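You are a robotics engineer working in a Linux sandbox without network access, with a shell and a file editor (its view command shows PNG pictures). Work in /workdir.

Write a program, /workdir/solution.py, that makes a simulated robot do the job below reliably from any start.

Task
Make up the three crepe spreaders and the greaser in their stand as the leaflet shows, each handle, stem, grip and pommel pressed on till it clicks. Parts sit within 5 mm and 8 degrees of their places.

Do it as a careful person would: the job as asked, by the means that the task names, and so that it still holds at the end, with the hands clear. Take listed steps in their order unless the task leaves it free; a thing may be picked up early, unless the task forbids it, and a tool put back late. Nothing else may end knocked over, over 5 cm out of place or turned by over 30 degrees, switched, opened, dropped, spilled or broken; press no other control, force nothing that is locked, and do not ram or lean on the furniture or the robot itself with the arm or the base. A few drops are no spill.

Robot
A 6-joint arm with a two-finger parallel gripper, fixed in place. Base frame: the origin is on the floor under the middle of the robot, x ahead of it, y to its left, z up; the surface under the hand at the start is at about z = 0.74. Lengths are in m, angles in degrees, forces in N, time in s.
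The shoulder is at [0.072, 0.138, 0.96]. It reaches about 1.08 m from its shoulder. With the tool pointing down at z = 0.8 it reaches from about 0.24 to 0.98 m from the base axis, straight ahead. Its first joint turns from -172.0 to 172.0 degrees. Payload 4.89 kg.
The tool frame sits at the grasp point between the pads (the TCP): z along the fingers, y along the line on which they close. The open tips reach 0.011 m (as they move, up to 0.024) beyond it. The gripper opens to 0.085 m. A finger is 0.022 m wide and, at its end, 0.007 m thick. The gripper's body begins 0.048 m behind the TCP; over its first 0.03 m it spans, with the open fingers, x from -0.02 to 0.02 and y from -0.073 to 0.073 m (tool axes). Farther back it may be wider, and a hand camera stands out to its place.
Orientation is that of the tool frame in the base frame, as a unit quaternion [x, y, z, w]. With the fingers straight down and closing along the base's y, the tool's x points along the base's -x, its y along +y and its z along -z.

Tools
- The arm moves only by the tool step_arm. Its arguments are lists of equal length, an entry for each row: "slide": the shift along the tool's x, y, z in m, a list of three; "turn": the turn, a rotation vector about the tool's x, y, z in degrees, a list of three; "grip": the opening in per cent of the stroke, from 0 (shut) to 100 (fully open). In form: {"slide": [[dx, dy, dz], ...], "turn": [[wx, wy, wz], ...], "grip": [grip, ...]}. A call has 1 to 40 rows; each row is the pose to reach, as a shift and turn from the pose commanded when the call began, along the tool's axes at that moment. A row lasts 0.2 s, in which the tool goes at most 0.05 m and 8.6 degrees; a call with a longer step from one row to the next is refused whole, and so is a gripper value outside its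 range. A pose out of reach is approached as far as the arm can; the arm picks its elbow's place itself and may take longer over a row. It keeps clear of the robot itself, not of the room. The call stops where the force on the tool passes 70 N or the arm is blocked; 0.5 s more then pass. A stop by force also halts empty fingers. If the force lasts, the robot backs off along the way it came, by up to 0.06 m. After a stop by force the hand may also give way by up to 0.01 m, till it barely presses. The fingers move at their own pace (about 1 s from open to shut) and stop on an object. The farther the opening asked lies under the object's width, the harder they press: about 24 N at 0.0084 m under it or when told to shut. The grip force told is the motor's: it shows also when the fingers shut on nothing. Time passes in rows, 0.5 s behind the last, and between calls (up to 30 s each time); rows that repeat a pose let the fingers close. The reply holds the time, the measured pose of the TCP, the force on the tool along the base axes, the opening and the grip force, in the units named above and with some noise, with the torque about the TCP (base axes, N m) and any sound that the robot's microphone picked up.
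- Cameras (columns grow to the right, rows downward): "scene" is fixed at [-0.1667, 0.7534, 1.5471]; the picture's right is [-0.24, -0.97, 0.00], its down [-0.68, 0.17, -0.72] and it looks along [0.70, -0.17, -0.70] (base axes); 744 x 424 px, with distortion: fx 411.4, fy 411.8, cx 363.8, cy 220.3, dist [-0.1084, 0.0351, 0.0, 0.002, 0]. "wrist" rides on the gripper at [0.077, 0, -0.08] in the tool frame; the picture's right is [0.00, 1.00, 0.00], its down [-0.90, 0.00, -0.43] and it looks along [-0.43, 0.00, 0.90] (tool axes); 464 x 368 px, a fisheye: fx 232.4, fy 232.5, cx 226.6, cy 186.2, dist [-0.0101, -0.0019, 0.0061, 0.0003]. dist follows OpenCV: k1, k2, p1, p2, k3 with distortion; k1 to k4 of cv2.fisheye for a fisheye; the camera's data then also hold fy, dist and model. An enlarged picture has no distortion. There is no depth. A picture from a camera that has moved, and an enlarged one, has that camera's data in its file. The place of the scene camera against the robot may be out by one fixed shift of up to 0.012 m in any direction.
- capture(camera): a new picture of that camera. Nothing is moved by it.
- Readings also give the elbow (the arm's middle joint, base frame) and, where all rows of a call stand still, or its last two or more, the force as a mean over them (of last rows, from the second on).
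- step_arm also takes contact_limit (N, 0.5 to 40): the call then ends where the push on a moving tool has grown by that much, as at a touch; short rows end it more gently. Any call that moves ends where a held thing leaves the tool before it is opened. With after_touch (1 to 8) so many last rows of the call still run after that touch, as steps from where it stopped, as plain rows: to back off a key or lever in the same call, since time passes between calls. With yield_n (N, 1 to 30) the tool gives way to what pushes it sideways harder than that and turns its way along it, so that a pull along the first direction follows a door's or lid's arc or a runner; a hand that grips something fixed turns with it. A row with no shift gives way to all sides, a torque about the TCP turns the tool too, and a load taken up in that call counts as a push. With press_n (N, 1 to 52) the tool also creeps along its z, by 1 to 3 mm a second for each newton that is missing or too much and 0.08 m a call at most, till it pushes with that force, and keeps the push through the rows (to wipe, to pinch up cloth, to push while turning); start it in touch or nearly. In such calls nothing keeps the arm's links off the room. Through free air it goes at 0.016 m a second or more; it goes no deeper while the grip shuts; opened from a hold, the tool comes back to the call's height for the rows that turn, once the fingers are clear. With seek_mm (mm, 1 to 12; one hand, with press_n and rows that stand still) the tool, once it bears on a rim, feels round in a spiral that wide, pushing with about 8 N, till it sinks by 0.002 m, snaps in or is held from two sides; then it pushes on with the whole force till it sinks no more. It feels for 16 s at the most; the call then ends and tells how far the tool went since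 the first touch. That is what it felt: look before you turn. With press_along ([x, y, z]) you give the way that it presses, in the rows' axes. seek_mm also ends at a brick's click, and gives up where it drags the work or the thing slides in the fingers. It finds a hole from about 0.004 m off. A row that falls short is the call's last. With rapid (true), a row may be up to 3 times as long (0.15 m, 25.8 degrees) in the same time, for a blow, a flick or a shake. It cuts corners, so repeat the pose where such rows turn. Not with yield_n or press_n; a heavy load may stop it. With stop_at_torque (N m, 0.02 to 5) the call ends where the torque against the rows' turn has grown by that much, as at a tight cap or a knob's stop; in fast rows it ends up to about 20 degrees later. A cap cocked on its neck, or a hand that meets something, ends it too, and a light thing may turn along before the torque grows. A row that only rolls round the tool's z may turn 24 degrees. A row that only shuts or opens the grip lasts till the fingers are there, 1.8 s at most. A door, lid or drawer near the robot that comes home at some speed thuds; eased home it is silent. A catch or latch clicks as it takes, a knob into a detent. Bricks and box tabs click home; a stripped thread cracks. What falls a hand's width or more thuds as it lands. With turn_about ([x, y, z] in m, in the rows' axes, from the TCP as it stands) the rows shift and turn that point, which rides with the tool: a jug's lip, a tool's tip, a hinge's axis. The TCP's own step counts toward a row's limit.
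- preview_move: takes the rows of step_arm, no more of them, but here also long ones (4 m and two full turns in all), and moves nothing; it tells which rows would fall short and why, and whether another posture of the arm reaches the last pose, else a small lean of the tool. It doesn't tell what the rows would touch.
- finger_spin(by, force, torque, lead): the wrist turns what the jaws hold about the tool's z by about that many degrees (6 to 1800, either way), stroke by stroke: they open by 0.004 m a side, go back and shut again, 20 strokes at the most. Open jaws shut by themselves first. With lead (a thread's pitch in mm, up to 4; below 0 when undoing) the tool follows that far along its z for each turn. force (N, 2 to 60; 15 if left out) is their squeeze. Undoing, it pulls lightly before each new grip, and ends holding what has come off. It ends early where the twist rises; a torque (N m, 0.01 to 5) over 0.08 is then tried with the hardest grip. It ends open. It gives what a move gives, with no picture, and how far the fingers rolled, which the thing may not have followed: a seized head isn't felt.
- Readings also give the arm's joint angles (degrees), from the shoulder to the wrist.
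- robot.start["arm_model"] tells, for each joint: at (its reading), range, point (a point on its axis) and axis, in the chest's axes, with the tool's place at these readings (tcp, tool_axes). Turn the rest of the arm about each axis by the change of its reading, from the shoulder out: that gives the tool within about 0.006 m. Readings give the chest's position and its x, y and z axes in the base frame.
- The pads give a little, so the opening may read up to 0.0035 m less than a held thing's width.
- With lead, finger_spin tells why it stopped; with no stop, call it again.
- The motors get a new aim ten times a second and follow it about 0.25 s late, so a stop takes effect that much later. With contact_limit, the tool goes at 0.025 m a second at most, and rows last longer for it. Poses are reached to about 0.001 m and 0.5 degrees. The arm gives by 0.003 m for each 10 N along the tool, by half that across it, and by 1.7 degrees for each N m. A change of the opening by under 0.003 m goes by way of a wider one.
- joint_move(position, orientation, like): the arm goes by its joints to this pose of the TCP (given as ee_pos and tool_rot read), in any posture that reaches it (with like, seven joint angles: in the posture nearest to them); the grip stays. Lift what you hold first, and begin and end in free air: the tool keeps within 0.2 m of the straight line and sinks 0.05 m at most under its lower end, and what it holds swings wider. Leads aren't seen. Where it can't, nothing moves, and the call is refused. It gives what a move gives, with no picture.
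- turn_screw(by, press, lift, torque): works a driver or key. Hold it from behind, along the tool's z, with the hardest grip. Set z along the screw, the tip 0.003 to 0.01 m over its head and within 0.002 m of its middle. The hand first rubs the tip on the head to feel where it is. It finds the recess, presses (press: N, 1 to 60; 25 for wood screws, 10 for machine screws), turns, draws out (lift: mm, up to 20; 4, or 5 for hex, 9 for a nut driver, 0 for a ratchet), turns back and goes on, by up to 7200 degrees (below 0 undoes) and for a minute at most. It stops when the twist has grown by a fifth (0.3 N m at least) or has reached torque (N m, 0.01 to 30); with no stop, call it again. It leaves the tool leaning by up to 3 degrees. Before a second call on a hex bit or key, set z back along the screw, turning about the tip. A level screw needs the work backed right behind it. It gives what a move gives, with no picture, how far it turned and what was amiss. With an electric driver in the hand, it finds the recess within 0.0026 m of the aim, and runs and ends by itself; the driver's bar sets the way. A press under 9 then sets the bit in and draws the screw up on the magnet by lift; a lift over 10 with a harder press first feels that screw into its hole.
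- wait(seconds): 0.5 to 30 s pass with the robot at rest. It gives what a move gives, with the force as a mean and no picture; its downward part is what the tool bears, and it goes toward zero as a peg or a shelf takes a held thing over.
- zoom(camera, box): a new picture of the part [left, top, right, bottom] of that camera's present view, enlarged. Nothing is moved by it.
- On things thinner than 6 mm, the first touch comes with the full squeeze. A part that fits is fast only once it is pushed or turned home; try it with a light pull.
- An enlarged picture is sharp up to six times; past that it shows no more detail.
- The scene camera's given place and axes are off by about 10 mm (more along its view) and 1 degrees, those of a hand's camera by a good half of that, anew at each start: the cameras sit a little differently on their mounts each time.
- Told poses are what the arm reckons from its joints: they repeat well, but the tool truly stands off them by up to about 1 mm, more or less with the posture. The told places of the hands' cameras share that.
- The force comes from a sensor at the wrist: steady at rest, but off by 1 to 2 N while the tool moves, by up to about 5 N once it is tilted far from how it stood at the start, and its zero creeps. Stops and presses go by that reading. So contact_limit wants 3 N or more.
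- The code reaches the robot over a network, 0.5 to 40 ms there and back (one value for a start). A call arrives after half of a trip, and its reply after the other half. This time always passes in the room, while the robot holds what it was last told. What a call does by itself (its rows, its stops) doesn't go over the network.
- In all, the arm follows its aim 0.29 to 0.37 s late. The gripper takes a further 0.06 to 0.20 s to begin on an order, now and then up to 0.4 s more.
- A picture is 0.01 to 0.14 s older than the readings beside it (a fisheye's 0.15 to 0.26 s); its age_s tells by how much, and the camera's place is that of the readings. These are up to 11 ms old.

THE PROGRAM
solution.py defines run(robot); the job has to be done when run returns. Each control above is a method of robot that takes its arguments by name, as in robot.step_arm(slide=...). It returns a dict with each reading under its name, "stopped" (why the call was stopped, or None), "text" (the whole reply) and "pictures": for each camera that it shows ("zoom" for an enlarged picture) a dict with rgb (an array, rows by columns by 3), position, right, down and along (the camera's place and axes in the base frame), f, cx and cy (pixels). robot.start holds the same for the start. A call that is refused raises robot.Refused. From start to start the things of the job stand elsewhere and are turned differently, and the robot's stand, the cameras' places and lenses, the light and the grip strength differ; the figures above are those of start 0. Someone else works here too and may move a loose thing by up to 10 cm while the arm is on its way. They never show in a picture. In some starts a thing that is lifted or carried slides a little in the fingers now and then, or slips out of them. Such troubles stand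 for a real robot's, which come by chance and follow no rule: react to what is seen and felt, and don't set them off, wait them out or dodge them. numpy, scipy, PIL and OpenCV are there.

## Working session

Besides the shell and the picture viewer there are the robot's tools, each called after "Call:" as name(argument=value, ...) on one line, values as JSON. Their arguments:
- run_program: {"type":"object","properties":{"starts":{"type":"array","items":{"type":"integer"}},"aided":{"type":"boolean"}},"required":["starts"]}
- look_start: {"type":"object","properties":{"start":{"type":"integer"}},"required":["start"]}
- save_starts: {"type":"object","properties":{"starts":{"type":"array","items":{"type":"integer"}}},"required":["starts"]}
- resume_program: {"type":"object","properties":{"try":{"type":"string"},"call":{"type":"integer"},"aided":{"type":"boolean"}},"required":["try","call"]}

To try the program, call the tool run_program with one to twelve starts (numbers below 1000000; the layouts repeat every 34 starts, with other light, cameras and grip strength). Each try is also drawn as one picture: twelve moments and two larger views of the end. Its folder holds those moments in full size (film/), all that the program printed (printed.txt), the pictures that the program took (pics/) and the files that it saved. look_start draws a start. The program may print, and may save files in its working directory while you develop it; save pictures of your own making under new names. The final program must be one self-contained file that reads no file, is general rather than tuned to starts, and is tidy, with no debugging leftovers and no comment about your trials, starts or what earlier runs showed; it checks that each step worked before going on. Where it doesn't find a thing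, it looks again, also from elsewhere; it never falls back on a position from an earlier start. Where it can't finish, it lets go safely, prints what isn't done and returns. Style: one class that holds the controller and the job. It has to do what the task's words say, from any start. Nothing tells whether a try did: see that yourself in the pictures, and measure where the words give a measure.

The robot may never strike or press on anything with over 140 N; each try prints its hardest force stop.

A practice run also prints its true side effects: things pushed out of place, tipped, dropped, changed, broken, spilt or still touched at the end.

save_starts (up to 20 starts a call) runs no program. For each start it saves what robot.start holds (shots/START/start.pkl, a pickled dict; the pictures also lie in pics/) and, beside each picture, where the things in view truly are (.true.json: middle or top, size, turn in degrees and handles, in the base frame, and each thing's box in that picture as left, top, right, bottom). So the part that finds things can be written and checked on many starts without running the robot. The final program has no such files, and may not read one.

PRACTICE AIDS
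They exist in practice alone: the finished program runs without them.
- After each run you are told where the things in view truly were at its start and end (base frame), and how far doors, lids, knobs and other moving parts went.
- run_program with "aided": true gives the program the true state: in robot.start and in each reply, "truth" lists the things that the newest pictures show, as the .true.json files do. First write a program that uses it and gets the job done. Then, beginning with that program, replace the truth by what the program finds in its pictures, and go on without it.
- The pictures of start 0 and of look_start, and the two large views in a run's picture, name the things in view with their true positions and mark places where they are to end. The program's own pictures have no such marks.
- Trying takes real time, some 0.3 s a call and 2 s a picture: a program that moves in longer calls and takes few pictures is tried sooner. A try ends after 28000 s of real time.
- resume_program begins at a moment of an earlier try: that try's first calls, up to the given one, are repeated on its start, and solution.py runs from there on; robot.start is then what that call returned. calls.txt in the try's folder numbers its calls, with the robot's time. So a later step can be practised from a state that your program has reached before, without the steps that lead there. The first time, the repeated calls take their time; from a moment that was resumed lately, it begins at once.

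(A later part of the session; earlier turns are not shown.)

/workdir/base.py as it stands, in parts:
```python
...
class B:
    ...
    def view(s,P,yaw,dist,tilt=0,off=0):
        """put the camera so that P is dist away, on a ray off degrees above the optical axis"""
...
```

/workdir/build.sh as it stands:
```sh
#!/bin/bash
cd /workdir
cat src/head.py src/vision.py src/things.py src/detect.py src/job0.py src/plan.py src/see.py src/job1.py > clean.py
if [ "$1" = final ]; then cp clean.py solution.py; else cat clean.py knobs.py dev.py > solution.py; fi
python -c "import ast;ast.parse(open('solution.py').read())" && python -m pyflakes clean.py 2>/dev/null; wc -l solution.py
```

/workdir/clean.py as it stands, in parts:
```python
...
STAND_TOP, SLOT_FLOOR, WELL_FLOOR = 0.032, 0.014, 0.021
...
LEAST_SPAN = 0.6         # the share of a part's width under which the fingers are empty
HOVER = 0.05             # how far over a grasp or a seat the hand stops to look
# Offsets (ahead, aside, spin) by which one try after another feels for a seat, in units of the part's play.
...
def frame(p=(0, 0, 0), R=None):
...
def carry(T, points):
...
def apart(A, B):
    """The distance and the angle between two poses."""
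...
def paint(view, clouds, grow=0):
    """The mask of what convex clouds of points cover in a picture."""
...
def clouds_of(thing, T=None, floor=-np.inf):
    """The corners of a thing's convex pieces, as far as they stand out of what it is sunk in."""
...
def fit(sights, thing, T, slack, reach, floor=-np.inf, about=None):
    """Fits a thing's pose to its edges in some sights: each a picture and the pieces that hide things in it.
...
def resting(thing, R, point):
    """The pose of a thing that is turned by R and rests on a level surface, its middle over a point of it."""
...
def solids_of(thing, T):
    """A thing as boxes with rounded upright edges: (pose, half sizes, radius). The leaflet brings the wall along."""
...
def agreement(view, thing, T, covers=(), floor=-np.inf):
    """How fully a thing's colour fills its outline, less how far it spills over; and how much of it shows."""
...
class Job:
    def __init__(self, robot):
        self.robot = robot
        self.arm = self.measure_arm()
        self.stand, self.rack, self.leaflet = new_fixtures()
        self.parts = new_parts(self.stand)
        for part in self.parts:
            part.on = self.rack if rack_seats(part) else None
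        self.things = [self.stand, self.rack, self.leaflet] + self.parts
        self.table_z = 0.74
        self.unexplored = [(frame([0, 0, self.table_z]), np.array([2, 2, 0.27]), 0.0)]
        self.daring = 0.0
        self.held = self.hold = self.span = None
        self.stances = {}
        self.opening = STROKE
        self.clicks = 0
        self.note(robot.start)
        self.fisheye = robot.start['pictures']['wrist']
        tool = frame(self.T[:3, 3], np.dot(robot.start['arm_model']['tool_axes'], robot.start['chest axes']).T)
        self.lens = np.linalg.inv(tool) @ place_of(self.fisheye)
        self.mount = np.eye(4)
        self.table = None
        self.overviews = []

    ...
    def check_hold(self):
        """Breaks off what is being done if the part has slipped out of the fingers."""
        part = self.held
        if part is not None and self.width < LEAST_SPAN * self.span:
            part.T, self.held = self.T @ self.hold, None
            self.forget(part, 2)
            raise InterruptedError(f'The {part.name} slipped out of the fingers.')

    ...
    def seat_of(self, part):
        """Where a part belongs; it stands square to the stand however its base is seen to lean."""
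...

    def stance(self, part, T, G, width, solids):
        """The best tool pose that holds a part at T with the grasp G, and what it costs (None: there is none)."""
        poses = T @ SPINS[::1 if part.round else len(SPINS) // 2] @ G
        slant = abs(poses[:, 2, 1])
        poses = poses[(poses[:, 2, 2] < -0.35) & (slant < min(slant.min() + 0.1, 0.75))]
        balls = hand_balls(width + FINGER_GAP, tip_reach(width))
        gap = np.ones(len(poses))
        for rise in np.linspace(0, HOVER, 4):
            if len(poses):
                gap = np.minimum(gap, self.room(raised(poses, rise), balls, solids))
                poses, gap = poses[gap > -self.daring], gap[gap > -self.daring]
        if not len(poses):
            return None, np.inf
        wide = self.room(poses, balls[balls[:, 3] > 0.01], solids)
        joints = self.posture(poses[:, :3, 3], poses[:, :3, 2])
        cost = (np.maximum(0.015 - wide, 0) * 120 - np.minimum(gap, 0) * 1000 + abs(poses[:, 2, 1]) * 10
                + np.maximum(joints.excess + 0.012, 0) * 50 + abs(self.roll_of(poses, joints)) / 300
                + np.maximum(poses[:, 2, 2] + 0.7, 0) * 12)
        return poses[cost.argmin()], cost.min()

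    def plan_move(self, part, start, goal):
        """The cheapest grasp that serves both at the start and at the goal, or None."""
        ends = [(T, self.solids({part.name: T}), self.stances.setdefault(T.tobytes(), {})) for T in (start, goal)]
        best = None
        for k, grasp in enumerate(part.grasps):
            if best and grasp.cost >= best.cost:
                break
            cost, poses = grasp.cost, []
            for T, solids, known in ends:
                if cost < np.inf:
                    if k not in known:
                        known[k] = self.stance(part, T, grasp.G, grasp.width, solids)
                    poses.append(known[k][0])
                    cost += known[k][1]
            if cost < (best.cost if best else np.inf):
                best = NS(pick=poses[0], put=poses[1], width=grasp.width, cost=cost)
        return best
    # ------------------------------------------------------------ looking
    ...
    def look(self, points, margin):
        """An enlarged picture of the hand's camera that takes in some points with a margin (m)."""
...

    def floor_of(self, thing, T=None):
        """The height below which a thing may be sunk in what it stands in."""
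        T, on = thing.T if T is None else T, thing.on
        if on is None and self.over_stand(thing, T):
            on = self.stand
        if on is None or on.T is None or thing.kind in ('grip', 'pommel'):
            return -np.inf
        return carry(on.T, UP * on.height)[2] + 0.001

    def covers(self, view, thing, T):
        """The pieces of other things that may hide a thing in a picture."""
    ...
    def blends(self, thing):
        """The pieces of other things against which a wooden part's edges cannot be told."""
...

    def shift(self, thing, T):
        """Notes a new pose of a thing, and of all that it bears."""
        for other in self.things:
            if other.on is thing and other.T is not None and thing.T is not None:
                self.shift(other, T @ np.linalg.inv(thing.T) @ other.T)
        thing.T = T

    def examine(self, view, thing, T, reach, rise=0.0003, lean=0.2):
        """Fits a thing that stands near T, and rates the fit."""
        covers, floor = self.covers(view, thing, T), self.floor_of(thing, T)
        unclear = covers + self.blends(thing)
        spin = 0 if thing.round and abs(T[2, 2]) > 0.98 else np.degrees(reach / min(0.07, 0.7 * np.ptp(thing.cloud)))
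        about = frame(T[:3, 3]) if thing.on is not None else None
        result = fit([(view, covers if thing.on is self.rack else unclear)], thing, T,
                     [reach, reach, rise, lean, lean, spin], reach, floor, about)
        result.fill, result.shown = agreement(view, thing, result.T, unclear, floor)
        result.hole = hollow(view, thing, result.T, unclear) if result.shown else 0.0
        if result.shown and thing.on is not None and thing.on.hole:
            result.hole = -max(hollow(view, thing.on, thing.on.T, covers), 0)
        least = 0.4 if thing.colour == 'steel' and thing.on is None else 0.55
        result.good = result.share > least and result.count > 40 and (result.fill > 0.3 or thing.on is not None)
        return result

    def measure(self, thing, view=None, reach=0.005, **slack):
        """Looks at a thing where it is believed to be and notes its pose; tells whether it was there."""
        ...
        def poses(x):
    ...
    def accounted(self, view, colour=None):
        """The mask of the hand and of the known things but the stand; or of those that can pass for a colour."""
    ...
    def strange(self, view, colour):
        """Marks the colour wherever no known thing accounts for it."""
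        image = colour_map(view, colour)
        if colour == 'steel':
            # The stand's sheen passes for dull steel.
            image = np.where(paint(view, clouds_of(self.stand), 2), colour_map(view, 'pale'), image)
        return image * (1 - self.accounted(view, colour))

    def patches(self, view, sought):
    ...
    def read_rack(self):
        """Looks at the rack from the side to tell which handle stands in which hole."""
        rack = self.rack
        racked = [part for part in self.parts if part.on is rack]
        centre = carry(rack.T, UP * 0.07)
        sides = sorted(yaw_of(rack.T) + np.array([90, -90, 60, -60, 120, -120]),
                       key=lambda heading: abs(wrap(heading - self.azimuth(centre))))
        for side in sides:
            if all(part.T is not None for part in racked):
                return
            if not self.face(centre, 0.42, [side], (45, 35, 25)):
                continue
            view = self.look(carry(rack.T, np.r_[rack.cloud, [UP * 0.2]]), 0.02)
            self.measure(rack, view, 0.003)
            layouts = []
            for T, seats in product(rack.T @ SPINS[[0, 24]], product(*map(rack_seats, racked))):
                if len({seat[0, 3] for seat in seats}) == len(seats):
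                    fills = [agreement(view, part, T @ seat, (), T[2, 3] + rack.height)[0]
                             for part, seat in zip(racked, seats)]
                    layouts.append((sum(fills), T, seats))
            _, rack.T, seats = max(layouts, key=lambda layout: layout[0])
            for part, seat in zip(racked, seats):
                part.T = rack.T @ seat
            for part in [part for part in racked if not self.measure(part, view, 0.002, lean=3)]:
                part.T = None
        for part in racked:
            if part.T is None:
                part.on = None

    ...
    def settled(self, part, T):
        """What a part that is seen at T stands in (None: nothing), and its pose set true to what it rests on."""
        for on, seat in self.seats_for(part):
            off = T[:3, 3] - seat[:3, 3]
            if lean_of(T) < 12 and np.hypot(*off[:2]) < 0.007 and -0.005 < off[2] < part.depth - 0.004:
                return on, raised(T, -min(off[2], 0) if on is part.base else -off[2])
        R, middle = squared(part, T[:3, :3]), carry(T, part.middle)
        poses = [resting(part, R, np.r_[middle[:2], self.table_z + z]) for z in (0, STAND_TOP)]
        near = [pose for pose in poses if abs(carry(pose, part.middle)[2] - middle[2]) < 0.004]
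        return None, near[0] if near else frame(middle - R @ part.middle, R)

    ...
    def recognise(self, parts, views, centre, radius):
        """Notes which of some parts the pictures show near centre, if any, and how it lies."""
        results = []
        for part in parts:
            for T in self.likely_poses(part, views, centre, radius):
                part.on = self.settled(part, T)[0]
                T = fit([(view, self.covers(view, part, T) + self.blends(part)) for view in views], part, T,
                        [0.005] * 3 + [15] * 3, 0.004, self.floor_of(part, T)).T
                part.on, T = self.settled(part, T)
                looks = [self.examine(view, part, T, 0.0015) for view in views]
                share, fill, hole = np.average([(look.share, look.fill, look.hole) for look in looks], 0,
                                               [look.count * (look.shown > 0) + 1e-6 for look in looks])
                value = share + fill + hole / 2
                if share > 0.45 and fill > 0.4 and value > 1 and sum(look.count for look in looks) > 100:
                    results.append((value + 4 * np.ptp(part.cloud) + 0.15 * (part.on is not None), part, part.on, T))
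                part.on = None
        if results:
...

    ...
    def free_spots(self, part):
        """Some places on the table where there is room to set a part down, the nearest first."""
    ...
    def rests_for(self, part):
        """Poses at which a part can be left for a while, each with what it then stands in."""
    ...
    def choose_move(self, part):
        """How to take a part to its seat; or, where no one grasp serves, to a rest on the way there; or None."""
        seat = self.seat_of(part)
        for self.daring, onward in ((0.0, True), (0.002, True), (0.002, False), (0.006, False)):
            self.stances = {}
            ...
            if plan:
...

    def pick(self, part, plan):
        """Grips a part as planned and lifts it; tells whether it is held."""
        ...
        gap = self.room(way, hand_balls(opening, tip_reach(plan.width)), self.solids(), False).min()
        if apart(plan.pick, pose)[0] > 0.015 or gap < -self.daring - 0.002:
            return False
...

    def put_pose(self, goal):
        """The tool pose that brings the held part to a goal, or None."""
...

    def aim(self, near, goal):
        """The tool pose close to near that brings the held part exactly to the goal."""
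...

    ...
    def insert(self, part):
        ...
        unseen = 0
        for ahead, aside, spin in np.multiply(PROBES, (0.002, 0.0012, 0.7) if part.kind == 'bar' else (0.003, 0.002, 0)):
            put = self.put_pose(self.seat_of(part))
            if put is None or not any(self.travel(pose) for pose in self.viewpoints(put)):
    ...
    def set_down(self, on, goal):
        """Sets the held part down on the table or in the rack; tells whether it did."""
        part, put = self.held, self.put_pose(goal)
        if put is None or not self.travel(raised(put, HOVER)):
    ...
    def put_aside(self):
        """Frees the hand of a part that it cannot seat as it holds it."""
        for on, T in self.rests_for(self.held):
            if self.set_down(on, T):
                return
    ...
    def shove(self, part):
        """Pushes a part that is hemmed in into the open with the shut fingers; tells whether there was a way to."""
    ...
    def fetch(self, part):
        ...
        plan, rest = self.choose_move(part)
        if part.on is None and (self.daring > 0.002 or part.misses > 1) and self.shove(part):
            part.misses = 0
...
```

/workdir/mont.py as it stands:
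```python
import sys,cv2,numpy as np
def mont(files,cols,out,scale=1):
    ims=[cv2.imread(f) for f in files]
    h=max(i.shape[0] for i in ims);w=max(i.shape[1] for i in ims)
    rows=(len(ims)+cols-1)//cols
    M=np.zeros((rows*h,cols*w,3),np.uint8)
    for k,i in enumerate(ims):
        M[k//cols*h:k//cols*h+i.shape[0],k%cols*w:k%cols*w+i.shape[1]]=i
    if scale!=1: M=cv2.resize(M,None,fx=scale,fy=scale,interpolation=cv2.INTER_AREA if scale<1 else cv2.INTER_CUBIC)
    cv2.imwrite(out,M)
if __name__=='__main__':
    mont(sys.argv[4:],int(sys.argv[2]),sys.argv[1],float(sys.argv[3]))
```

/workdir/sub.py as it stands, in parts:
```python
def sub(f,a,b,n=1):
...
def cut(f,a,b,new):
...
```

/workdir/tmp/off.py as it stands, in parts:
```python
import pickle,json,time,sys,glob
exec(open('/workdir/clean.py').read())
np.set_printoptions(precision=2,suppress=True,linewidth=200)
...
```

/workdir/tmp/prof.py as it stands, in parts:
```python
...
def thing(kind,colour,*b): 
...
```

```bash
cd /workdir && d=runs/017_start52/v; python mont.py tmp/m.png 3 1 $d/016.jpg $d/017.jpg $d/018.jpg $d/019.jpg $d/020.jpg $d/021.jpg $d/113.jpg $d/114.jpg $d/115.jpg; cat src/detect.py
```

```text
# ---------------------------------------------------------------- finding things from scratch

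def table_tint(rgb):
    """The tints of the table top, which fills more of the picture than anything else so red."""
    tint = tints(cv2.GaussianBlur(rgb, (0, 0), 1.2)).reshape(-1, 3)
    red = tint[(tint[:, 0] > 0.22) & (tint[:, 0] - tint[:, 1] > 0.17) & (tint[:, 2] > 3.4)]
    return np.median(red, 0) if len(red) > 0.03 * len(tint) else None


def colour_map(view, colour):
    if view.tint is None:
        view.tint = tints(cv2.GaussianBlur(view.rgb, (0, 0), 0.8)) - view.table
    return likeness(view.tint, colour)


def plan_of(view, image, centre, radius, cell, heights, unknown=0.0):
    """The ground plan round centre of what an image marks at all the given heights."""
    axis = np.arange(-int(radius / cell), int(radius / cell) + 1) * cell
    x, y = np.meshgrid(centre[0] + axis, centre[1] + axis)
    marked = np.where(view.hand > 0, np.float32(0), image - np.float32(unknown))
    spots = [project(view, np.stack([x, y, np.full_like(x, z)], -1)) for z in heights]
    return np.min([sample(marked, uv) + np.float32(unknown) for uv in spots], 0)


def scan(plans, centre, cell, size, angles, score):
    """Slides and turns a pattern over ground plans; gives the best score, place and angle.

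    score gets a function mean(plan, x0, x1, y0, y1) of boxes that lie within size of the pattern's middle.
    """
    half, pad = len(plans[0]) // 2, int(size / cell) + 2
    n = 2 * half + 1
    best = (-np.inf, None, None)
    for angle in angles:
        R = turn(UP, angle)[:2, :2]
        M = np.c_[R, half - R @ [half + pad, half + pad]]
        sums = [cv2.integral(cv2.warpAffine(plan, M, (n + 2 * pad,) * 2, flags=cv2.INTER_LINEAR | cv2.WARP_INVERSE_MAP),
                             sdepth=cv2.CV_32F) for plan in plans]

        def mean(k, *box):
            x0, x1, y0, y1 = (int(np.floor(v / cell + 1)) + pad for v in box)
            part = [sums[k][y:y + n, x:x + n] for y in (y0, y1) for x in (x0, x1)]
            return (part[0] - part[1] - part[2] + part[3]) / ((x1 - x0) * (y1 - y0))

        values = score(mean)
        row, column = np.unravel_index(values.argmax(), values.shape)
        if values[row, column] > best[0]:
            best = (float(values[row, column]), centre[:2] + R @ [column - half, row - half] * cell, angle)
    return best


def ring(mean, k, x, y, width):
    """The means over the four strips that border a box with the half sizes x and y."""
    return (mean(k, x, x + width, -y, y), mean(k, -x - width, -x, -y, y),
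            mean(k, -x, x, y, y + width), mean(k, -x, x, -y - width, -y))


def spot_stand(view, centre, radius, table_z):
    """Roughly where the stand is: a brown slab with table top round it."""
    plans = [plan_of(view, colour_map(view, colour), centre, radius, 0.01, [table_z + 0.016])
             for colour in ('stand', 'table')]
    value, place, angle = scan(plans, centre, 0.01, 0.22, range(0, 180, 10), lambda mean: (
        mean(0, -0.14, 0.14, -0.1, 0.1) + sum(ring(mean, 1, 0.17, 0.13, 0.03)) / 4))
    return frame([*place, table_z], turn(UP, angle)) if value > 1.1 else None


def match_stand(view, centre, radius, table_z, angles):
    """The stand's pose by the pattern of its dark slots."""
    top = [table_z + STAND_TOP]
    slab = plan_of(view, colour_map(view, 'stand'), centre, radius + 0.19, 0.003, top, 0.5)
    shade = view.tint[..., 2]
    dark = np.clip(cv2.morphologyEx(shade, cv2.MORPH_BLACKHAT, np.ones((int(view.f / 9) | 1,) * 2)) * 2, 0, 1)
    plans = [slab, plan_of(view, dark, centre, radius + 0.19, 0.003, top)]

    def score(mean):
        total = mean(0, -0.145, 0.145, -0.105, 0.105) - sum(ring(mean, 0, 0.155, 0.115, 0.015)) / 8
        for x, length in SLOTS:
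            span = SEAT_Y - length / 2, SEAT_Y + length / 2
            total = total + (mean(1, x - 0.009, x + 0.009, *span) - mean(1, x + 0.012, x + 0.03, *span) / 2
                             - mean(1, x - 0.03, x - 0.012, *span) / 2) / 3
        return total

    value, place, angle = scan(plans, centre, 0.003, 0.18, angles, score)
    return frame([*place, table_z], turn(UP, angle)) if value > 0.9 else None


def match_leaflet(view, centre, radius, table_z, facing):
    """The leaflet's pose by its lower edge, which faces the robot."""
    plans = [plan_of(view, colour_map(view, colour), centre, radius, 0.005, [table_z]) for colour in ('pale', 'table')]
    value, place, angle = scan(plans, centre, 0.005, 0.27, facing - 90 + np.arange(-60, 61, 3), lambda mean: (
        np.minimum(mean(0, -0.2, 0, 0.003, 0.018), mean(0, 0, 0.2, 0.003, 0.018)) - mean(0, -0.2, 0.2, -0.02, -0.004)
        + (mean(1, 0.22, 0.26, -0.005, 0.012) + mean(1, -0.26, -0.22, -0.005, 0.012)) / 2))
    return frame([*place, table_z], turn(UP, angle)) @ frame([0, 0.0965, 0]) if value > 0.8 else None


def blobs(mask, least=12):
    count, labels, stats, middles = cv2.connectedComponentsWithStats(mask.astype(np.uint8))
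    return [NS(middle=middles[k], area=stats[k, 4], mask=labels == k) for k in range(1, count) if stats[k, 4] >= least]


def match_box(view, image, thing, centre, radius, floor):
    """The pose near centre at which an upright box best fills a marked patch of the picture, or None."""
    x, y, height = thing.cloud.max(0)
    plans = [plan_of(view, image, centre, radius + x, 0.002, floor + np.array([0.003, height - 0.003]), 0.5)]

    def score(mean):
        around = ring(mean, 0, x + 0.004, y + 0.003, 0.008)
        return (np.minimum(mean(0, -x, 0, -y, y), mean(0, 0, x, -y, y))
                - np.maximum(around[0], around[1]) - (around[2] + around[3]) / 2)

    value, place, angle = scan(plans, centre, 0.002, x + 0.02, np.arange(0, 180, 3), score)
    return frame([*place, floor], turn(UP, angle)) if value > 0.3 else None


def agreement(view, thing, T, covers=(), floor=-np.inf):
    """How fully a thing's colour fills its outline, less how far it spills over; and how much of it shows."""
    clouds = clouds_of(thing, T, floor)
    shape = paint(view, clouds)
    free = (view.hand | paint(view, covers, 1)) == 0
    whole = max(cv2.contourArea(cv2.convexHull(project(view, cloud).astype(np.float32))) for cloud in clouds)
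    shown = min(1.0, (shape * free).sum() / (whole + 1))
    if shown < 0.05:
        return 0.0, 0.0
    like = colour_map(view, thing.colour)
    wide = int(np.clip(np.sqrt(shape.sum()) / 6, 4, 20))
    border = (paint(view, clouds, wide) > paint(view, clouds, wide // 2)) & free
    return float(like[(shape > 0) & free].mean() - (like[border].mean() if border.any() else 0)), float(shown)


def hollow(view, thing, T, covers):
    """Whether a thing's hole shows where T puts it: from -1 (no) to 1 (yes), and 0 if it cannot be seen from here."""
    if thing.hole is None:
        return 0.0
    height, radius = thing.hole
    sight = carry(np.linalg.inv(T), view.T[:3, 3]) - UP * height
    rings = np.multiply.outer([0.25, 0.6, 1.5], turn(UP, np.arange(0, 360, 20))[:, :, 0]) * radius
    spots = project(view, carry(T, rings + UP * height))
    free = sample(1 - (view.hand | paint(view, covers)), spots).mean()
    if sight[2] * (1 if height else -1) < 0.3 * np.linalg.norm(sight) or free < 0.8:
        return 0.0
    shade = sample(view.tint, spots)[..., 2]
    return float(np.clip((np.median(shade[2]) - np.percentile(shade[:2], 30) - 0.25) / 0.15, -1, 1))


def skin_of(thing, count, rng):
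    """Points spread evenly over a thing's surface, as seen from its middle, and the normals there."""
    corners = np.concatenate([body.cloud[ConvexHull(body.cloud).simplices] for body in thing.bodies])
    normals = np.cross(corners[:, 1] - corners[:, 0], corners[:, 2] - corners[:, 0])
    areas = np.linalg.norm(normals, axis=1)
    k = np.searchsorted(np.cumsum(areas), (np.arange(count) + 0.5) / count * areas.sum())
    points = (corners[k] * rng.dirichlet([1, 1, 1], count)[..., None]).sum(1)
    return points - thing.middle, normals[k] / areas[k, None]


def match_solid(sights, thing, centre, radius, floor):
    """Poses of any attitude at which a thing best fills the marked patches of several pictures, best first.

    Each sight is a picture, the patches in it, and a mask of what may hide things.
    """
    rng = np.random.default_rng(0)
    gains = []
    for view, patches, hidden in sights:
        outside = cv2.distanceTransform((patches < 0.5).astype(np.uint8), cv2.DIST_L2, 3)
        far = np.log1p(outside * np.linalg.norm(centre - view.T[:3, 3]) / view.f / 0.003)
        gains.append(np.maximum(2 * patches - 1 - 0.4 * far, hidden - 1.0).astype(np.float32) + 0.5)
    points, normals = skin_of(thing, 250, rng)
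    count = 240
    R = Rot.from_quat(rng.normal(size=(count, 4))).as_matrix()
    p = centre + rng.uniform(-1, 1, (count, 3)) * [radius, radius, 0.03] + UP * 0.03
    for spread in np.geomspace(1, 0.03, 36):
        noise = rng.normal(size=(8, len(p), 6)) * spread * rng.uniform(0, 1, (8, len(p), 1))
        noise[0] = 0
        turned = Rot.from_rotvec(noise[..., 3:].reshape(-1, 3)).as_matrix().reshape(8, -1, 3, 3) @ R
        shifted = p + noise[..., :3] * 0.04
        clouds = points @ turned.swapaxes(2, 3) + shifted[..., None, :]
        value = np.minimum(clouds[..., 2].min(-1) - floor + 0.001, 0) * 100
        for (view, _, _), gain in zip(sights, gains):
            way = centre - view.T[:3, 3]
            facing = abs(way / np.linalg.norm(way) @ turned @ normals.T)
            value += ((sample(gain, project(view, clouds)) - 0.5) * facing).mean(-1)
        keep = np.argsort(-value.max(0))[:max(40, int(count * spread ** 0.6))]
        R, p = (values[value.argmax(0)[keep], keep] for values in (turned, shifted))
    poses = []
    for attitude, place in zip(R, p):
        if all(abs(attitude[:, 2] @ T[:3, 2]) < 0.9 for T in poses):
            poses.append(frame(place - attitude @ thing.middle, attitude))
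    return poses[:3]
```

View /workdir/tmp/m.png

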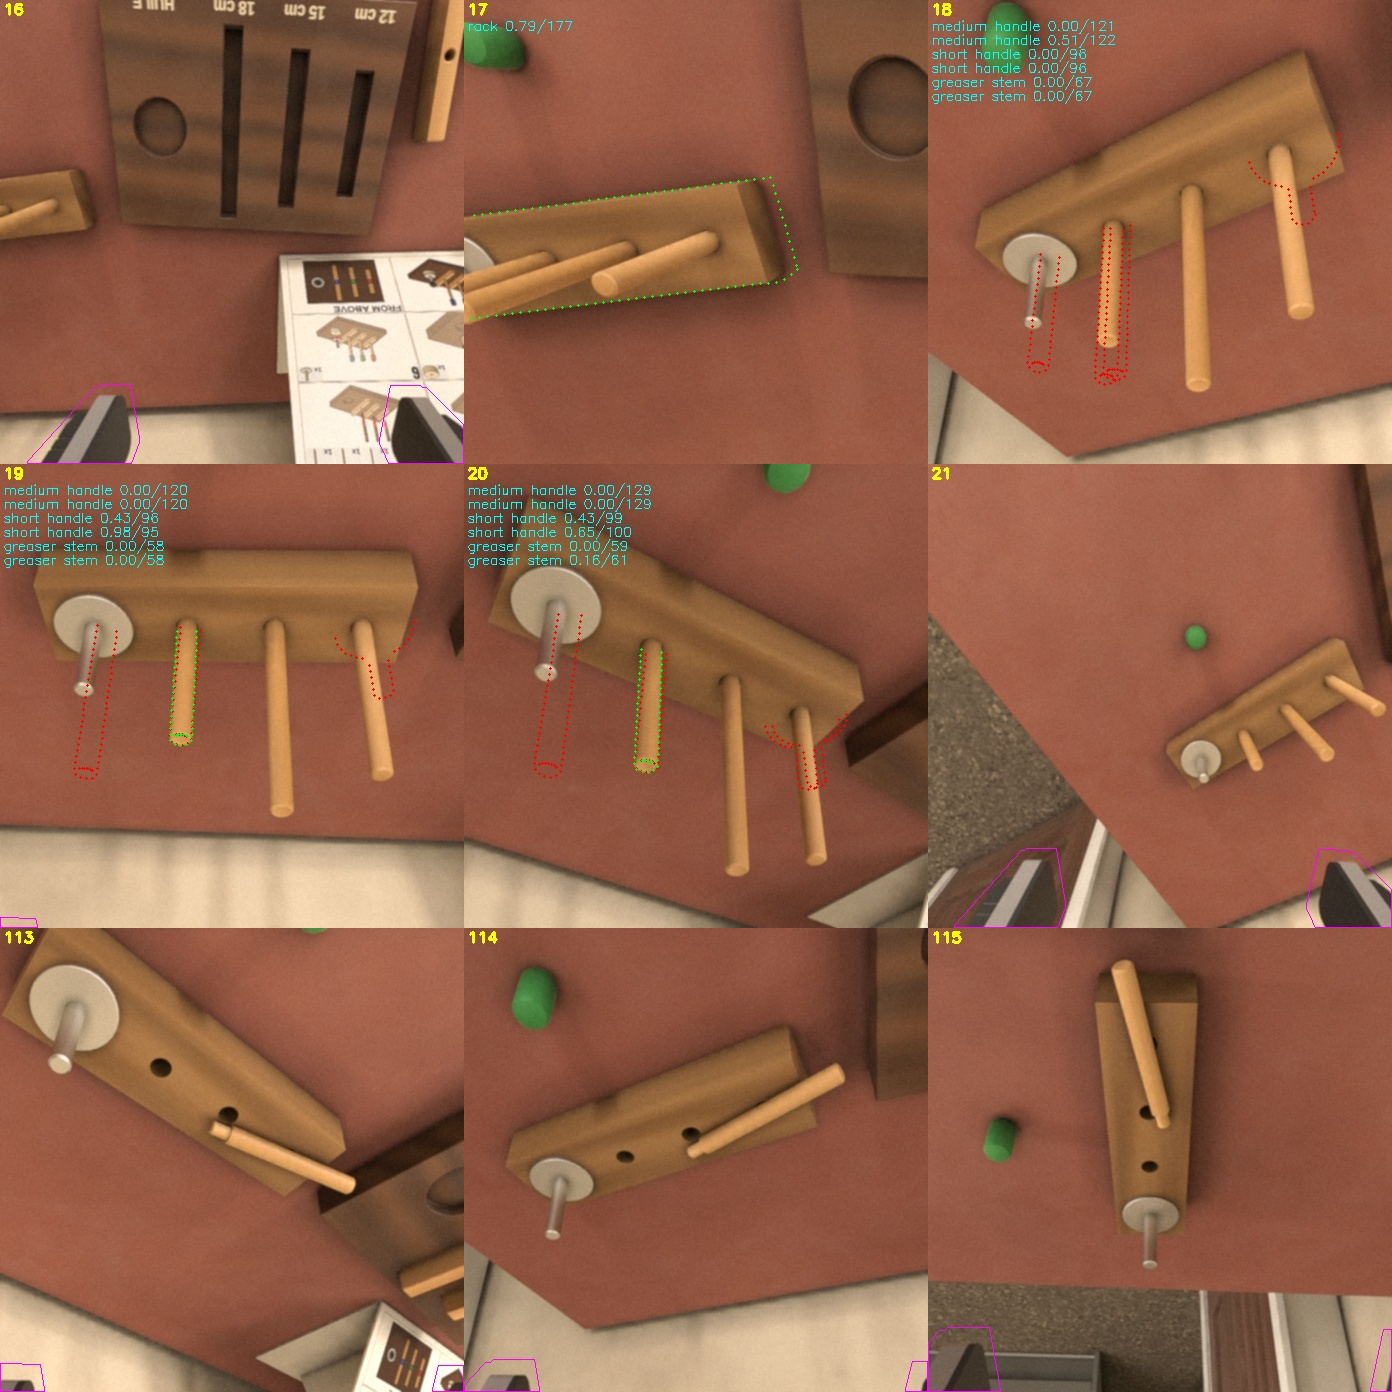

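```bash
cd /workdir && d=runs/017_start53/v; python mont.py tmp/m.png 3 1 $d/074.jpg $d/075.jpg $d/076.jpg
```

```text
(no output)
```

View /workdir/tmp/m.png

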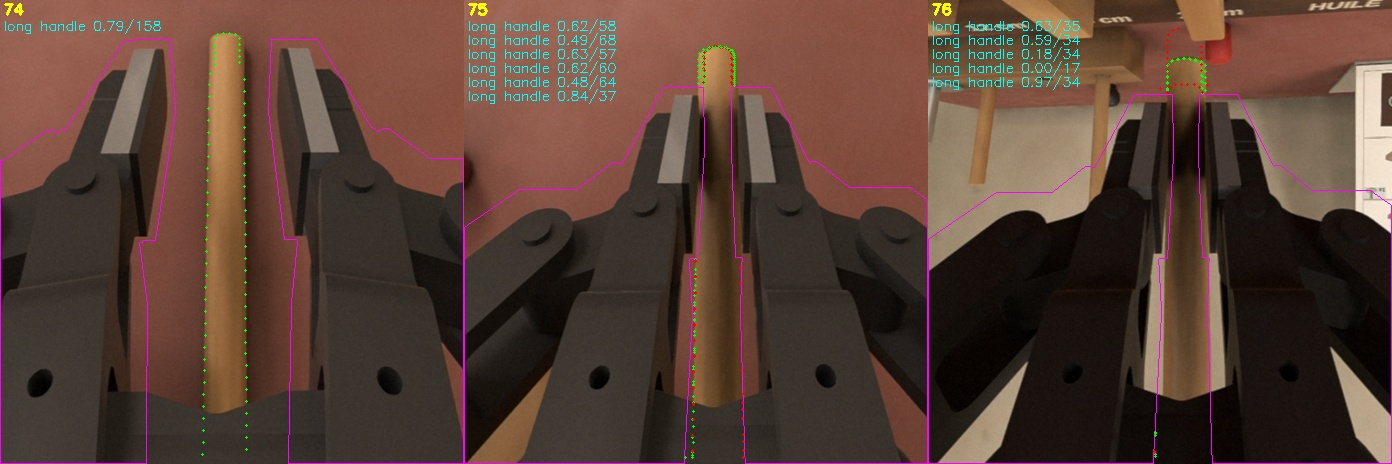

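```bash
cd /workdir && cp -r src src_v17 && cat sub.py && cat > tmp/e1.py <<'E'
exec(open('/workdir/sub.py').read())
sub('job0', "        self.daring = 0.0\n", "")
sub('plan', '''    def stance(self, part, T, G, width, solids):
        """The best tool pose that holds a part at T with the grasp G, and what it costs (None: there is none)."""
''', '''    def stance(self, part, T, G, width, solids, daring=0.0):
        """The best tool pose that holds a part at T with the grasp G, and what it costs (None: there is none).

        daring is how far the margin round the hand may be cut into.
        """
''')
sub('plan', "poses, gap = poses[gap > -self.daring], gap[gap > -self.daring]", "poses, gap = poses[gap > -daring], gap[gap > -daring]")
sub('plan', '''    def plan_move(self, part, start, goal):
        """The cheapest grasp that serves both at the start and at the goal, or None."""
        ends = [(T, self.solids({part.name: T}), self.stances.setdefault(T.tobytes(), {})) for T in (start, goal)]
        best = None
        for k, grasp in enumerate(part.grasps):
            if best and grasp.cost >= best.cost:
                break
''', '''    def plan_move(self, part, start, goal, daring, limit=np.inf):
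        """The cheapest grasp that serves both at the start and at the goal and costs less than limit, or None."""
        ends = [(T, self.solids({part.name: T}), self.stances.setdefault((T.tobytes(), daring), {}))
                for T in (start, goal)]
        best = None
        for k, grasp in enumerate(part.grasps):
            if grasp.cost >= limit:
                break
''')
sub('plan', "known[k] = self.stance(part, T, grasp.G, grasp.width, solids)", "known[k] = self.stance(part, T, grasp.G, grasp.width, solids, daring)")
sub('plan', '''            if cost < (best.cost if best else np.inf):
                best = NS(pick=poses[0], put=poses[1], width=grasp.width, cost=cost)
''', '''            if cost < limit:
                best, limit = NS(pick=poses[0], put=poses[1], width=grasp.width, cost=cost, daring=daring), cost
''')
cut('job1', "        seat = self.seat_of(part)\n        for self.daring", "    def pick(self", '''        seat, self.stances = self.seat_of(part), {}
        for daring, limit, onward in ((0.0, AWKWARD, True), (0.002, AWKWARD, True), (0.002, np.inf, True),
                                      (0.002, np.inf, False), (0.006, np.inf, False)):
            plan = self.plan_move(part, part.T, seat, daring, limit)
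            if plan:
                return plan, None
            for on, T in self.rests_for(part):
                plan = self.plan_move(part, part.T, T, daring)
                if plan and (self.plan_move(part, T, seat, daring, limit) if onward else apart(part.T, T)[0] > 0.05):
                    return plan, (on, T)
        return None, None

''')
sub('job1', "gap < -self.daring - 0.002", "gap < -plan.daring - 0.002")
cut('job1', "    def put_pose(self, goal):", "    def aim(self", '''    def put_pose(self, goal, daring):
        """The tool pose that brings the held part to a goal, or None."""
        solids = self.solids() + solids_of(self.held, goal)
        return self.stance(self.held, goal, np.linalg.inv(self.hold), self.span, solids, daring)[0]

''')
sub('job1', "put = self.put_pose(self.seat_of(part))", "put = self.put_pose(self.seat_of(part), 0.003)")
sub('job1', "part, put = self.held, self.put_pose(goal)", "part, put = self.held, self.put_pose(goal, 0.007)")
sub('job1', '''        for on, T in self.rests_for(self.held):
''', '''        part = self.held
        as_held = [(None, resting(part, (self.T @ self.hold)[:3, :3], spot)) for spot in self.free_spots(part)]
        for on, T in [*self.rests_for(part), *as_held]:
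''')
sub('job1', "if part.on is None and (self.daring > 0.002 or part.misses > 1) and self.shove(part):", "if part.on is None and (plan is None or plan.daring > 0.002 or part.misses > 1) and self.shove(part):")
sub('head', "HOVER = 0.05 ", "AWKWARD = 14             # the cost of a grasp from which on it is better to set a part down and grip it anew\nHOVER = 0.05 ")
sub('see', '''            self.measure(rack, view, 0.003)
''', '''            looks = [self.examine(view, rack, rack.T @ frame(X * shift), 0.004) for shift in np.linspace(-0.024, 0.024, 7)]
            rack.T = max(looks, key=lambda look: look.share).T
''')
E
python tmp/e1.py && ./build.sh && grep -h "choose_move" runs/01[5-7]_start*/log.txt | grep -v REST | awk '{print $4,$5,$7}' | sort -k3 -n | awk '$3>7' | tr '\n' ';'
```

```text
def sub(f,a,b,n=1):
    s=open(f).read(); assert a in s,(f,a); open(f,'w').write(s.replace(a,b,n))
def cut(f,a,b,new):
    s=open(f).read(); i=s.index(a); k=s.index(b,i+1) if b else len(s); open(f,'w').write(s[:i]+new+s[k:])Traceback (most recent call last):
  File "/workdir/tmp/e1.py", line 2, in <module>
    sub('job0', "        self.daring = 0.0\n", "")
    ~~~^^^^^^^^^^^^^^^^^^^^^^^^^^^^^^^^^^^^^^^^^^^
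  File "<string>", line 2, in sub
FileNotFoundError: [Errno 2] No such file or directory: 'job0'
```

```bash
cd /workdir && cat > sub.py <<'E'
import os
def _p(f): return f if os.path.exists(f) else f'/workdir/src/{f}.py'
def sub(f,a,b,n=1):
    f=_p(f); s=open(f).read(); assert a in s,(f,a); open(f,'w').write(s.replace(a,b,n))
def cut(f,a,b,new):
    f=_p(f); s=open(f).read(); i=s.index(a); k=s.index(b,i+1) if b else len(s); open(f,'w').write(s[:i]+new+s[k:])
E
python tmp/e1.py && ./build.sh && grep -h "choose_move" runs/01[5-7]_start*/log.txt | grep -v REST | awk '{print $4,$5,$7}' | sort -k3 -n | awk '$3>7' | tr '\n' ';'
```

```text
1920 solution.py
red grip GRASP;red grip GRASP;red grip GRASP;red grip GRASP;long handle 7.3;long handle 7.8;blue grip 7.9;green grip 8.1;black pommel 8.2;long bar 8.3;long handle 8.3;long handle 8.3;medium handle 8.7;medium handle 8.7;short handle 8.8;short handle 9.4;long handle 9.7;green grip 9.9;green grip 11.4;blue grip 12.4;short handle 15.0;long handle 15.6;green grip 15.8;red grip 16.8;greaser stem 16.9;short handle 17.1;long handle 18.1;red grip 20.0;red grip 20.0;red grip 20.3;red grip 20.3;red grip 20.4;
```

```bash
cd /workdir && cat tmp/st.py && grep -n "over_stand\|blends" src/*.py
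```

```text
exec(open('/workdir/tmp/off.py').read())
import os,re
_ex=Job.examine
verbose='-v' in sys.argv
pats=[a for a in sys.argv[1:] if a!='-v']
tiles=[]
for f in sorted(glob.glob('/workdir/runs/*/v/study*.pk')):
    if pats and not any(re.search(p,f) for p in pats): continue
    s=pickle.load(open(f,'rb'))
    if len(s['views'])<2: continue
    run,start=map(int,re.search(r'(\d+)_start(\d+)',f).groups())
    views=[]
    for n in s['views']:
        j,v=load(run,n,start); views.append(v)
    parts=[j.by[n] for n in s['parts']]; pts=s['points']; c=pts.mean(0)
    tr=[j.truth.get(p.name) for p in parts]
    near=min([np.linalg.norm((t['centre']-c)[:2]) for t in tr if t] or [9])
    log=[]
    def ex(self,view,thing,T,*a,**k):
        r=_ex(self,view,thing,T,*a,**k); log.append((T,thing.on,r)); return r
    Job.examine=ex
    t0=time.time(); j.recognise(parts,views,c,np.ptp(pts[:,:2],axis=0).max()/2)
    for p,t in zip(parts,tr):
        print(run,start,s['views'][0],len(views),p.name,f'near {near:.2f}','none' if p.T is None else f'err {t and (carry(p.T,p.middle)-t["centre"])*1e3} up {p.T[2,:3]} lean {lean_of(p.T):.0f} on {p.on and p.on.name}','true tilt',t and t['tilt'],f'{time.time()-t0:.1f}s')
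    if verbose:
        for k in range(0,len(log),len(views)):
            L=log[k:k+len(views)]; T=L[0][0]; w=[r.count+1e-6 for _,_,r in L]
            print('     ',carry(T,parts[0].middle)*1e3,T[2,:3],L[0][1] and L[0][1].name,np.average([(r.share,r.fill,r.hole) for _,_,r in L],0,w),[f'{r.share:.2f}/{r.count}/{r.fill:.2f}' for _,_,r in L])
    row=[]
    for v in views[:6]:
        im=np.ascontiguousarray(v.rgb.astype(np.uint8)[...,::-1])
        if verbose:
            m=(j.strange(v,parts[0].colour)>0.5).astype(np.uint8); cv2.drawContours(im,cv2.findContours(m,cv2.RETR_LIST,cv2.CHAIN_APPROX_NONE)[0],-1,(255,255,0),1)
        for p in parts:
            if p.T is not None:
                for u in project(v,outline(v,p,p.T)[0])[::2]: cv2.circle(im,tuple(int(round(x)) for x in u),0,(0,255,0),3)
        cv2.putText(im,f'{run}/{start}/{s["views"][0]}',(3,24),0,0.8,(0,255,255),2)
        row.append(cv2.resize(im,(300,300),interpolation=cv2.INTER_AREA))
    if near<0.12 or any(p.T is not None for p in parts): tiles.append(np.hstack(row+[row[0]*0]*(6-len(row))))
for k in range(0,len(tiles),5): cv2.imwrite(f'/workdir/tmp/st{k//5}.jpg',np.vstack(tiles[k:k+5]))
src/job1.py:77:            result = fit([(view, self.blends(part))], model, raised(T, -drop), [reach, 0.0005, reach, 0.5, swing, 0.5],
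src/job1.py:116:                cost[k] += sample(paint(view, self.blends(part), 9), ends).mean()
src/job1.py:118:                cost[k] += sample(paint(view, self.blends(part.base), 3), project(view, mouth)).mean()
src/see.py:51:    def over_stand(self, thing, T):
src/see.py:59:        if on is None and self.over_stand(thing, T):
src/see.py:79:    def blends(self, thing):
src/see.py:96:        unclear = covers + self.blends(thing)
src/see.py:377:                T = fit([(view, self.covers(view, part, T) + self.blends(part)) for view in views], part, T,
```

```bash
cd /workdir && (time python tmp/st.py 'runs/01[3-7]' > tmp/st_before.txt) 2>&1 | grep real; cat > tmp/e2.py <<'E'
exec(open('/workdir/sub.py').read())
sub('see', '''    def floor_of(self''', '''    def over_rack(self, thing, T):
        """Whether a thing stands in the rack or lies on it."""
        if thing is self.rack or self.rack.T is None:
            return False
        middle = carry(np.linalg.inv(self.rack.T) @ T, thing.middle)
        return bool((abs(middle[:2]) < self.rack.cloud.max(0)[:2] + 0.005).all())

    def floor_of(self''')
sub('see', '''    def shift(self, thing, T):''', '''    def hiders(self, view, thing, T):
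        """The pieces of other things that hide a thing's edges; the rack's wood is darker than the parts'."""
        return self.covers(view, thing, T) + ([] if self.over_rack(thing, T) else self.blends(thing))

    def shift(self, thing, T):''')
sub('see', '''        result = fit([(view, covers if thing.on is self.rack else unclear)], thing, T,
                     [reach, reach, rise, lean, lean, spin], reach, floor, about)
        result.fill, result.shown = agreement(view, thing, result.T, unclear, floor)
''', '''        result = fit([(view, self.hiders(view, thing, T))], thing, T, [reach, reach, rise, lean, lean, spin], reach,
                     floor, about)
        result.fill, result.shown = agreement(view, thing, result.T, unclear, floor)
        if result.shown < 0.3 and result.count > 80 and self.over_rack(thing, T):
            result.fill, result.shown = result.share - 0.3, 0.3
''')
sub('see', '''        return image * (1 - self.accounted(view, colour))
''', '''        known = self.accounted(view, colour)
        if colour == 'wood' and self.rack.T is not None:
            # A part that lies on the rack is lighter than the rack's top.
            top = paint(view, clouds_of(self.rack, floor=self.table_z + self.rack.height - 0.002), -2) > 0
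            shade = view.tint[..., 2]
            if top.any():
                racked = paint(view, [cloud for part in self.parts if part.on is self.rack and part.T is not None
                                      for cloud in clouds_of(part)], 3)
                known[top & (shade > np.median(shade[top]) + 0.2) & (racked + view.hand == 0)] = 0
        return image * (1 - known)
''')
sub('see', "for z in (0, STAND_TOP)]", "\n                 for z in (0, self.rack.height if self.over_rack(part, T) else STAND_TOP)]")
sub('see', "self.table_z + z]) \n", "self.table_z + z])\n")
sub('see', '''                part.on = self.settled(part, T)[0]
                T = fit([(view, self.covers(view, part, T) + self.blends(part)) for view in views], part, T,
                        [0.005] * 3 + [15] * 3, 0.004, self.floor_of(part, T)).T
''', '''                part.on, T = self.settled(part, T)
                T = fit([(view, self.hiders(view, part, T)) for view in views], part, T, [0.005] * 3 + [15] * 3, 0.004,
                        self.floor_of(part, T)).T
''')
E
python tmp/e2.py && ./build.sh && wc -l tmp/st_before.txt
```

```text
Still running in the background as job /tmp/bash_jobs.1000/eb910e60d455 (pid 7625).
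```

```bash
cd /workdir && cat /tmp/bash_jobs.1000/eb910e60d455/std*; python tmp/st.py -v '017_start52/v/study113' | cut -c1-200; grep -c . tmp/st_before.txt; awk '$0 ~ /near 0.0|near 0.1[0-2]/' tmp/st_before.txt | wc -l
```

```text
real	18m42.368s
1943 solution.py
225 tmp/st_before.txt
17 52 113 3 short handle near 0.05 err [-0.69  0.91  0.62] up [ 1. -0. -0.] lean 90 on None true tilt 90 1.7s
      [821.31 365.91 782.62] [ 1. -0. -0.] None [0.97 0.67 0.  ] ['0.91/107/0.61', '1.00/121/0.70', '0.99/130/0.69']
      [830.01 360.98 782.62] [ 1. -0. -0.] None [0.77 0.47 0.  ] ['0.73/110/0.43', '0.81/118/0.51', '0.77/126/0.47']
      [812.11 371.2  782.62] [ 1. -0. -0.] None [0.74 0.44 0.  ] ['0.79/107/0.49', '0.76/126/0.46', '0.68/137/0.38']
      [820.56 366.42 782.62] [ 1.  0. -0.] None [0.81 0.51 0.  ] ['0.75/109/0.45', '0.83/119/0.53', '0.84/116/0.54']
      [829.73 361.15 782.62] [ 1. -0.  0.] None [0.66 0.36 0.  ] ['0.63/110/0.33', '0.68/117/0.38', '0.68/111/0.38']
      [809.39 372.73 782.62] [1. 0. 0.] None [0.84 0.54 0.  ] ['0.86/118/0.56', '0.83/125/0.53', '0.82/124/0.52']
      [903.42 294.93 810.44] [ 0.13 -0.    0.99] None [0.04 0.   0.  ] ['0.07/114/0.00', '0.00/62/0.00', '0.00/4/0.00']
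      [903.42 294.93 810.44] [ 0.13 -0.    0.99] None [0.04 0.   0.  ] ['0.07/114/0.00', '0.00/62/0.00', '0.00/4/0.00']
      [858.84 334.28 810.27] [ 0.03 -0.    1.  ] rack [ 0.03 -0.07  0.  ] ['0.00/86/0.00', '0.00/90/0.00', '0.09/86/-0.21']
      [858.84 334.28 810.27] [ 0.03 -0.    1.  ] rack [ 0.03 -0.07  0.  ] ['0.00/86/0.00', '0.00/90/0.00', '0.09/86/-0.21']
225
126
```

```bash
cd /workdir && cp clean.py tmp/clean_st.py && sed 's#/workdir/clean.py#/workdir/tmp/clean_st.py#' tmp/off.py > tmp/off_st.py && sed 's#tmp/off.py#tmp/off_st.py#' tmp/st.py > tmp/st2.py && (nohup python tmp/st2.py 'runs/01[3-7]' > tmp/st_after.txt 2>&1 &) ; sed -i 's/PATIENCE *= *600/PATIENCE = 900/' knobs.py; cat knobs.py; ./build.sh
```

```text
PATIENCE, SEED, DROP_ROWS, SKIP = 600, 1, (3, 42), ()
DROPS = dict(bar=0.3, handle=0.45, grip=0.4, puck=0.6, stem=0.7, pommel=0.7)
1943 solution.py
```

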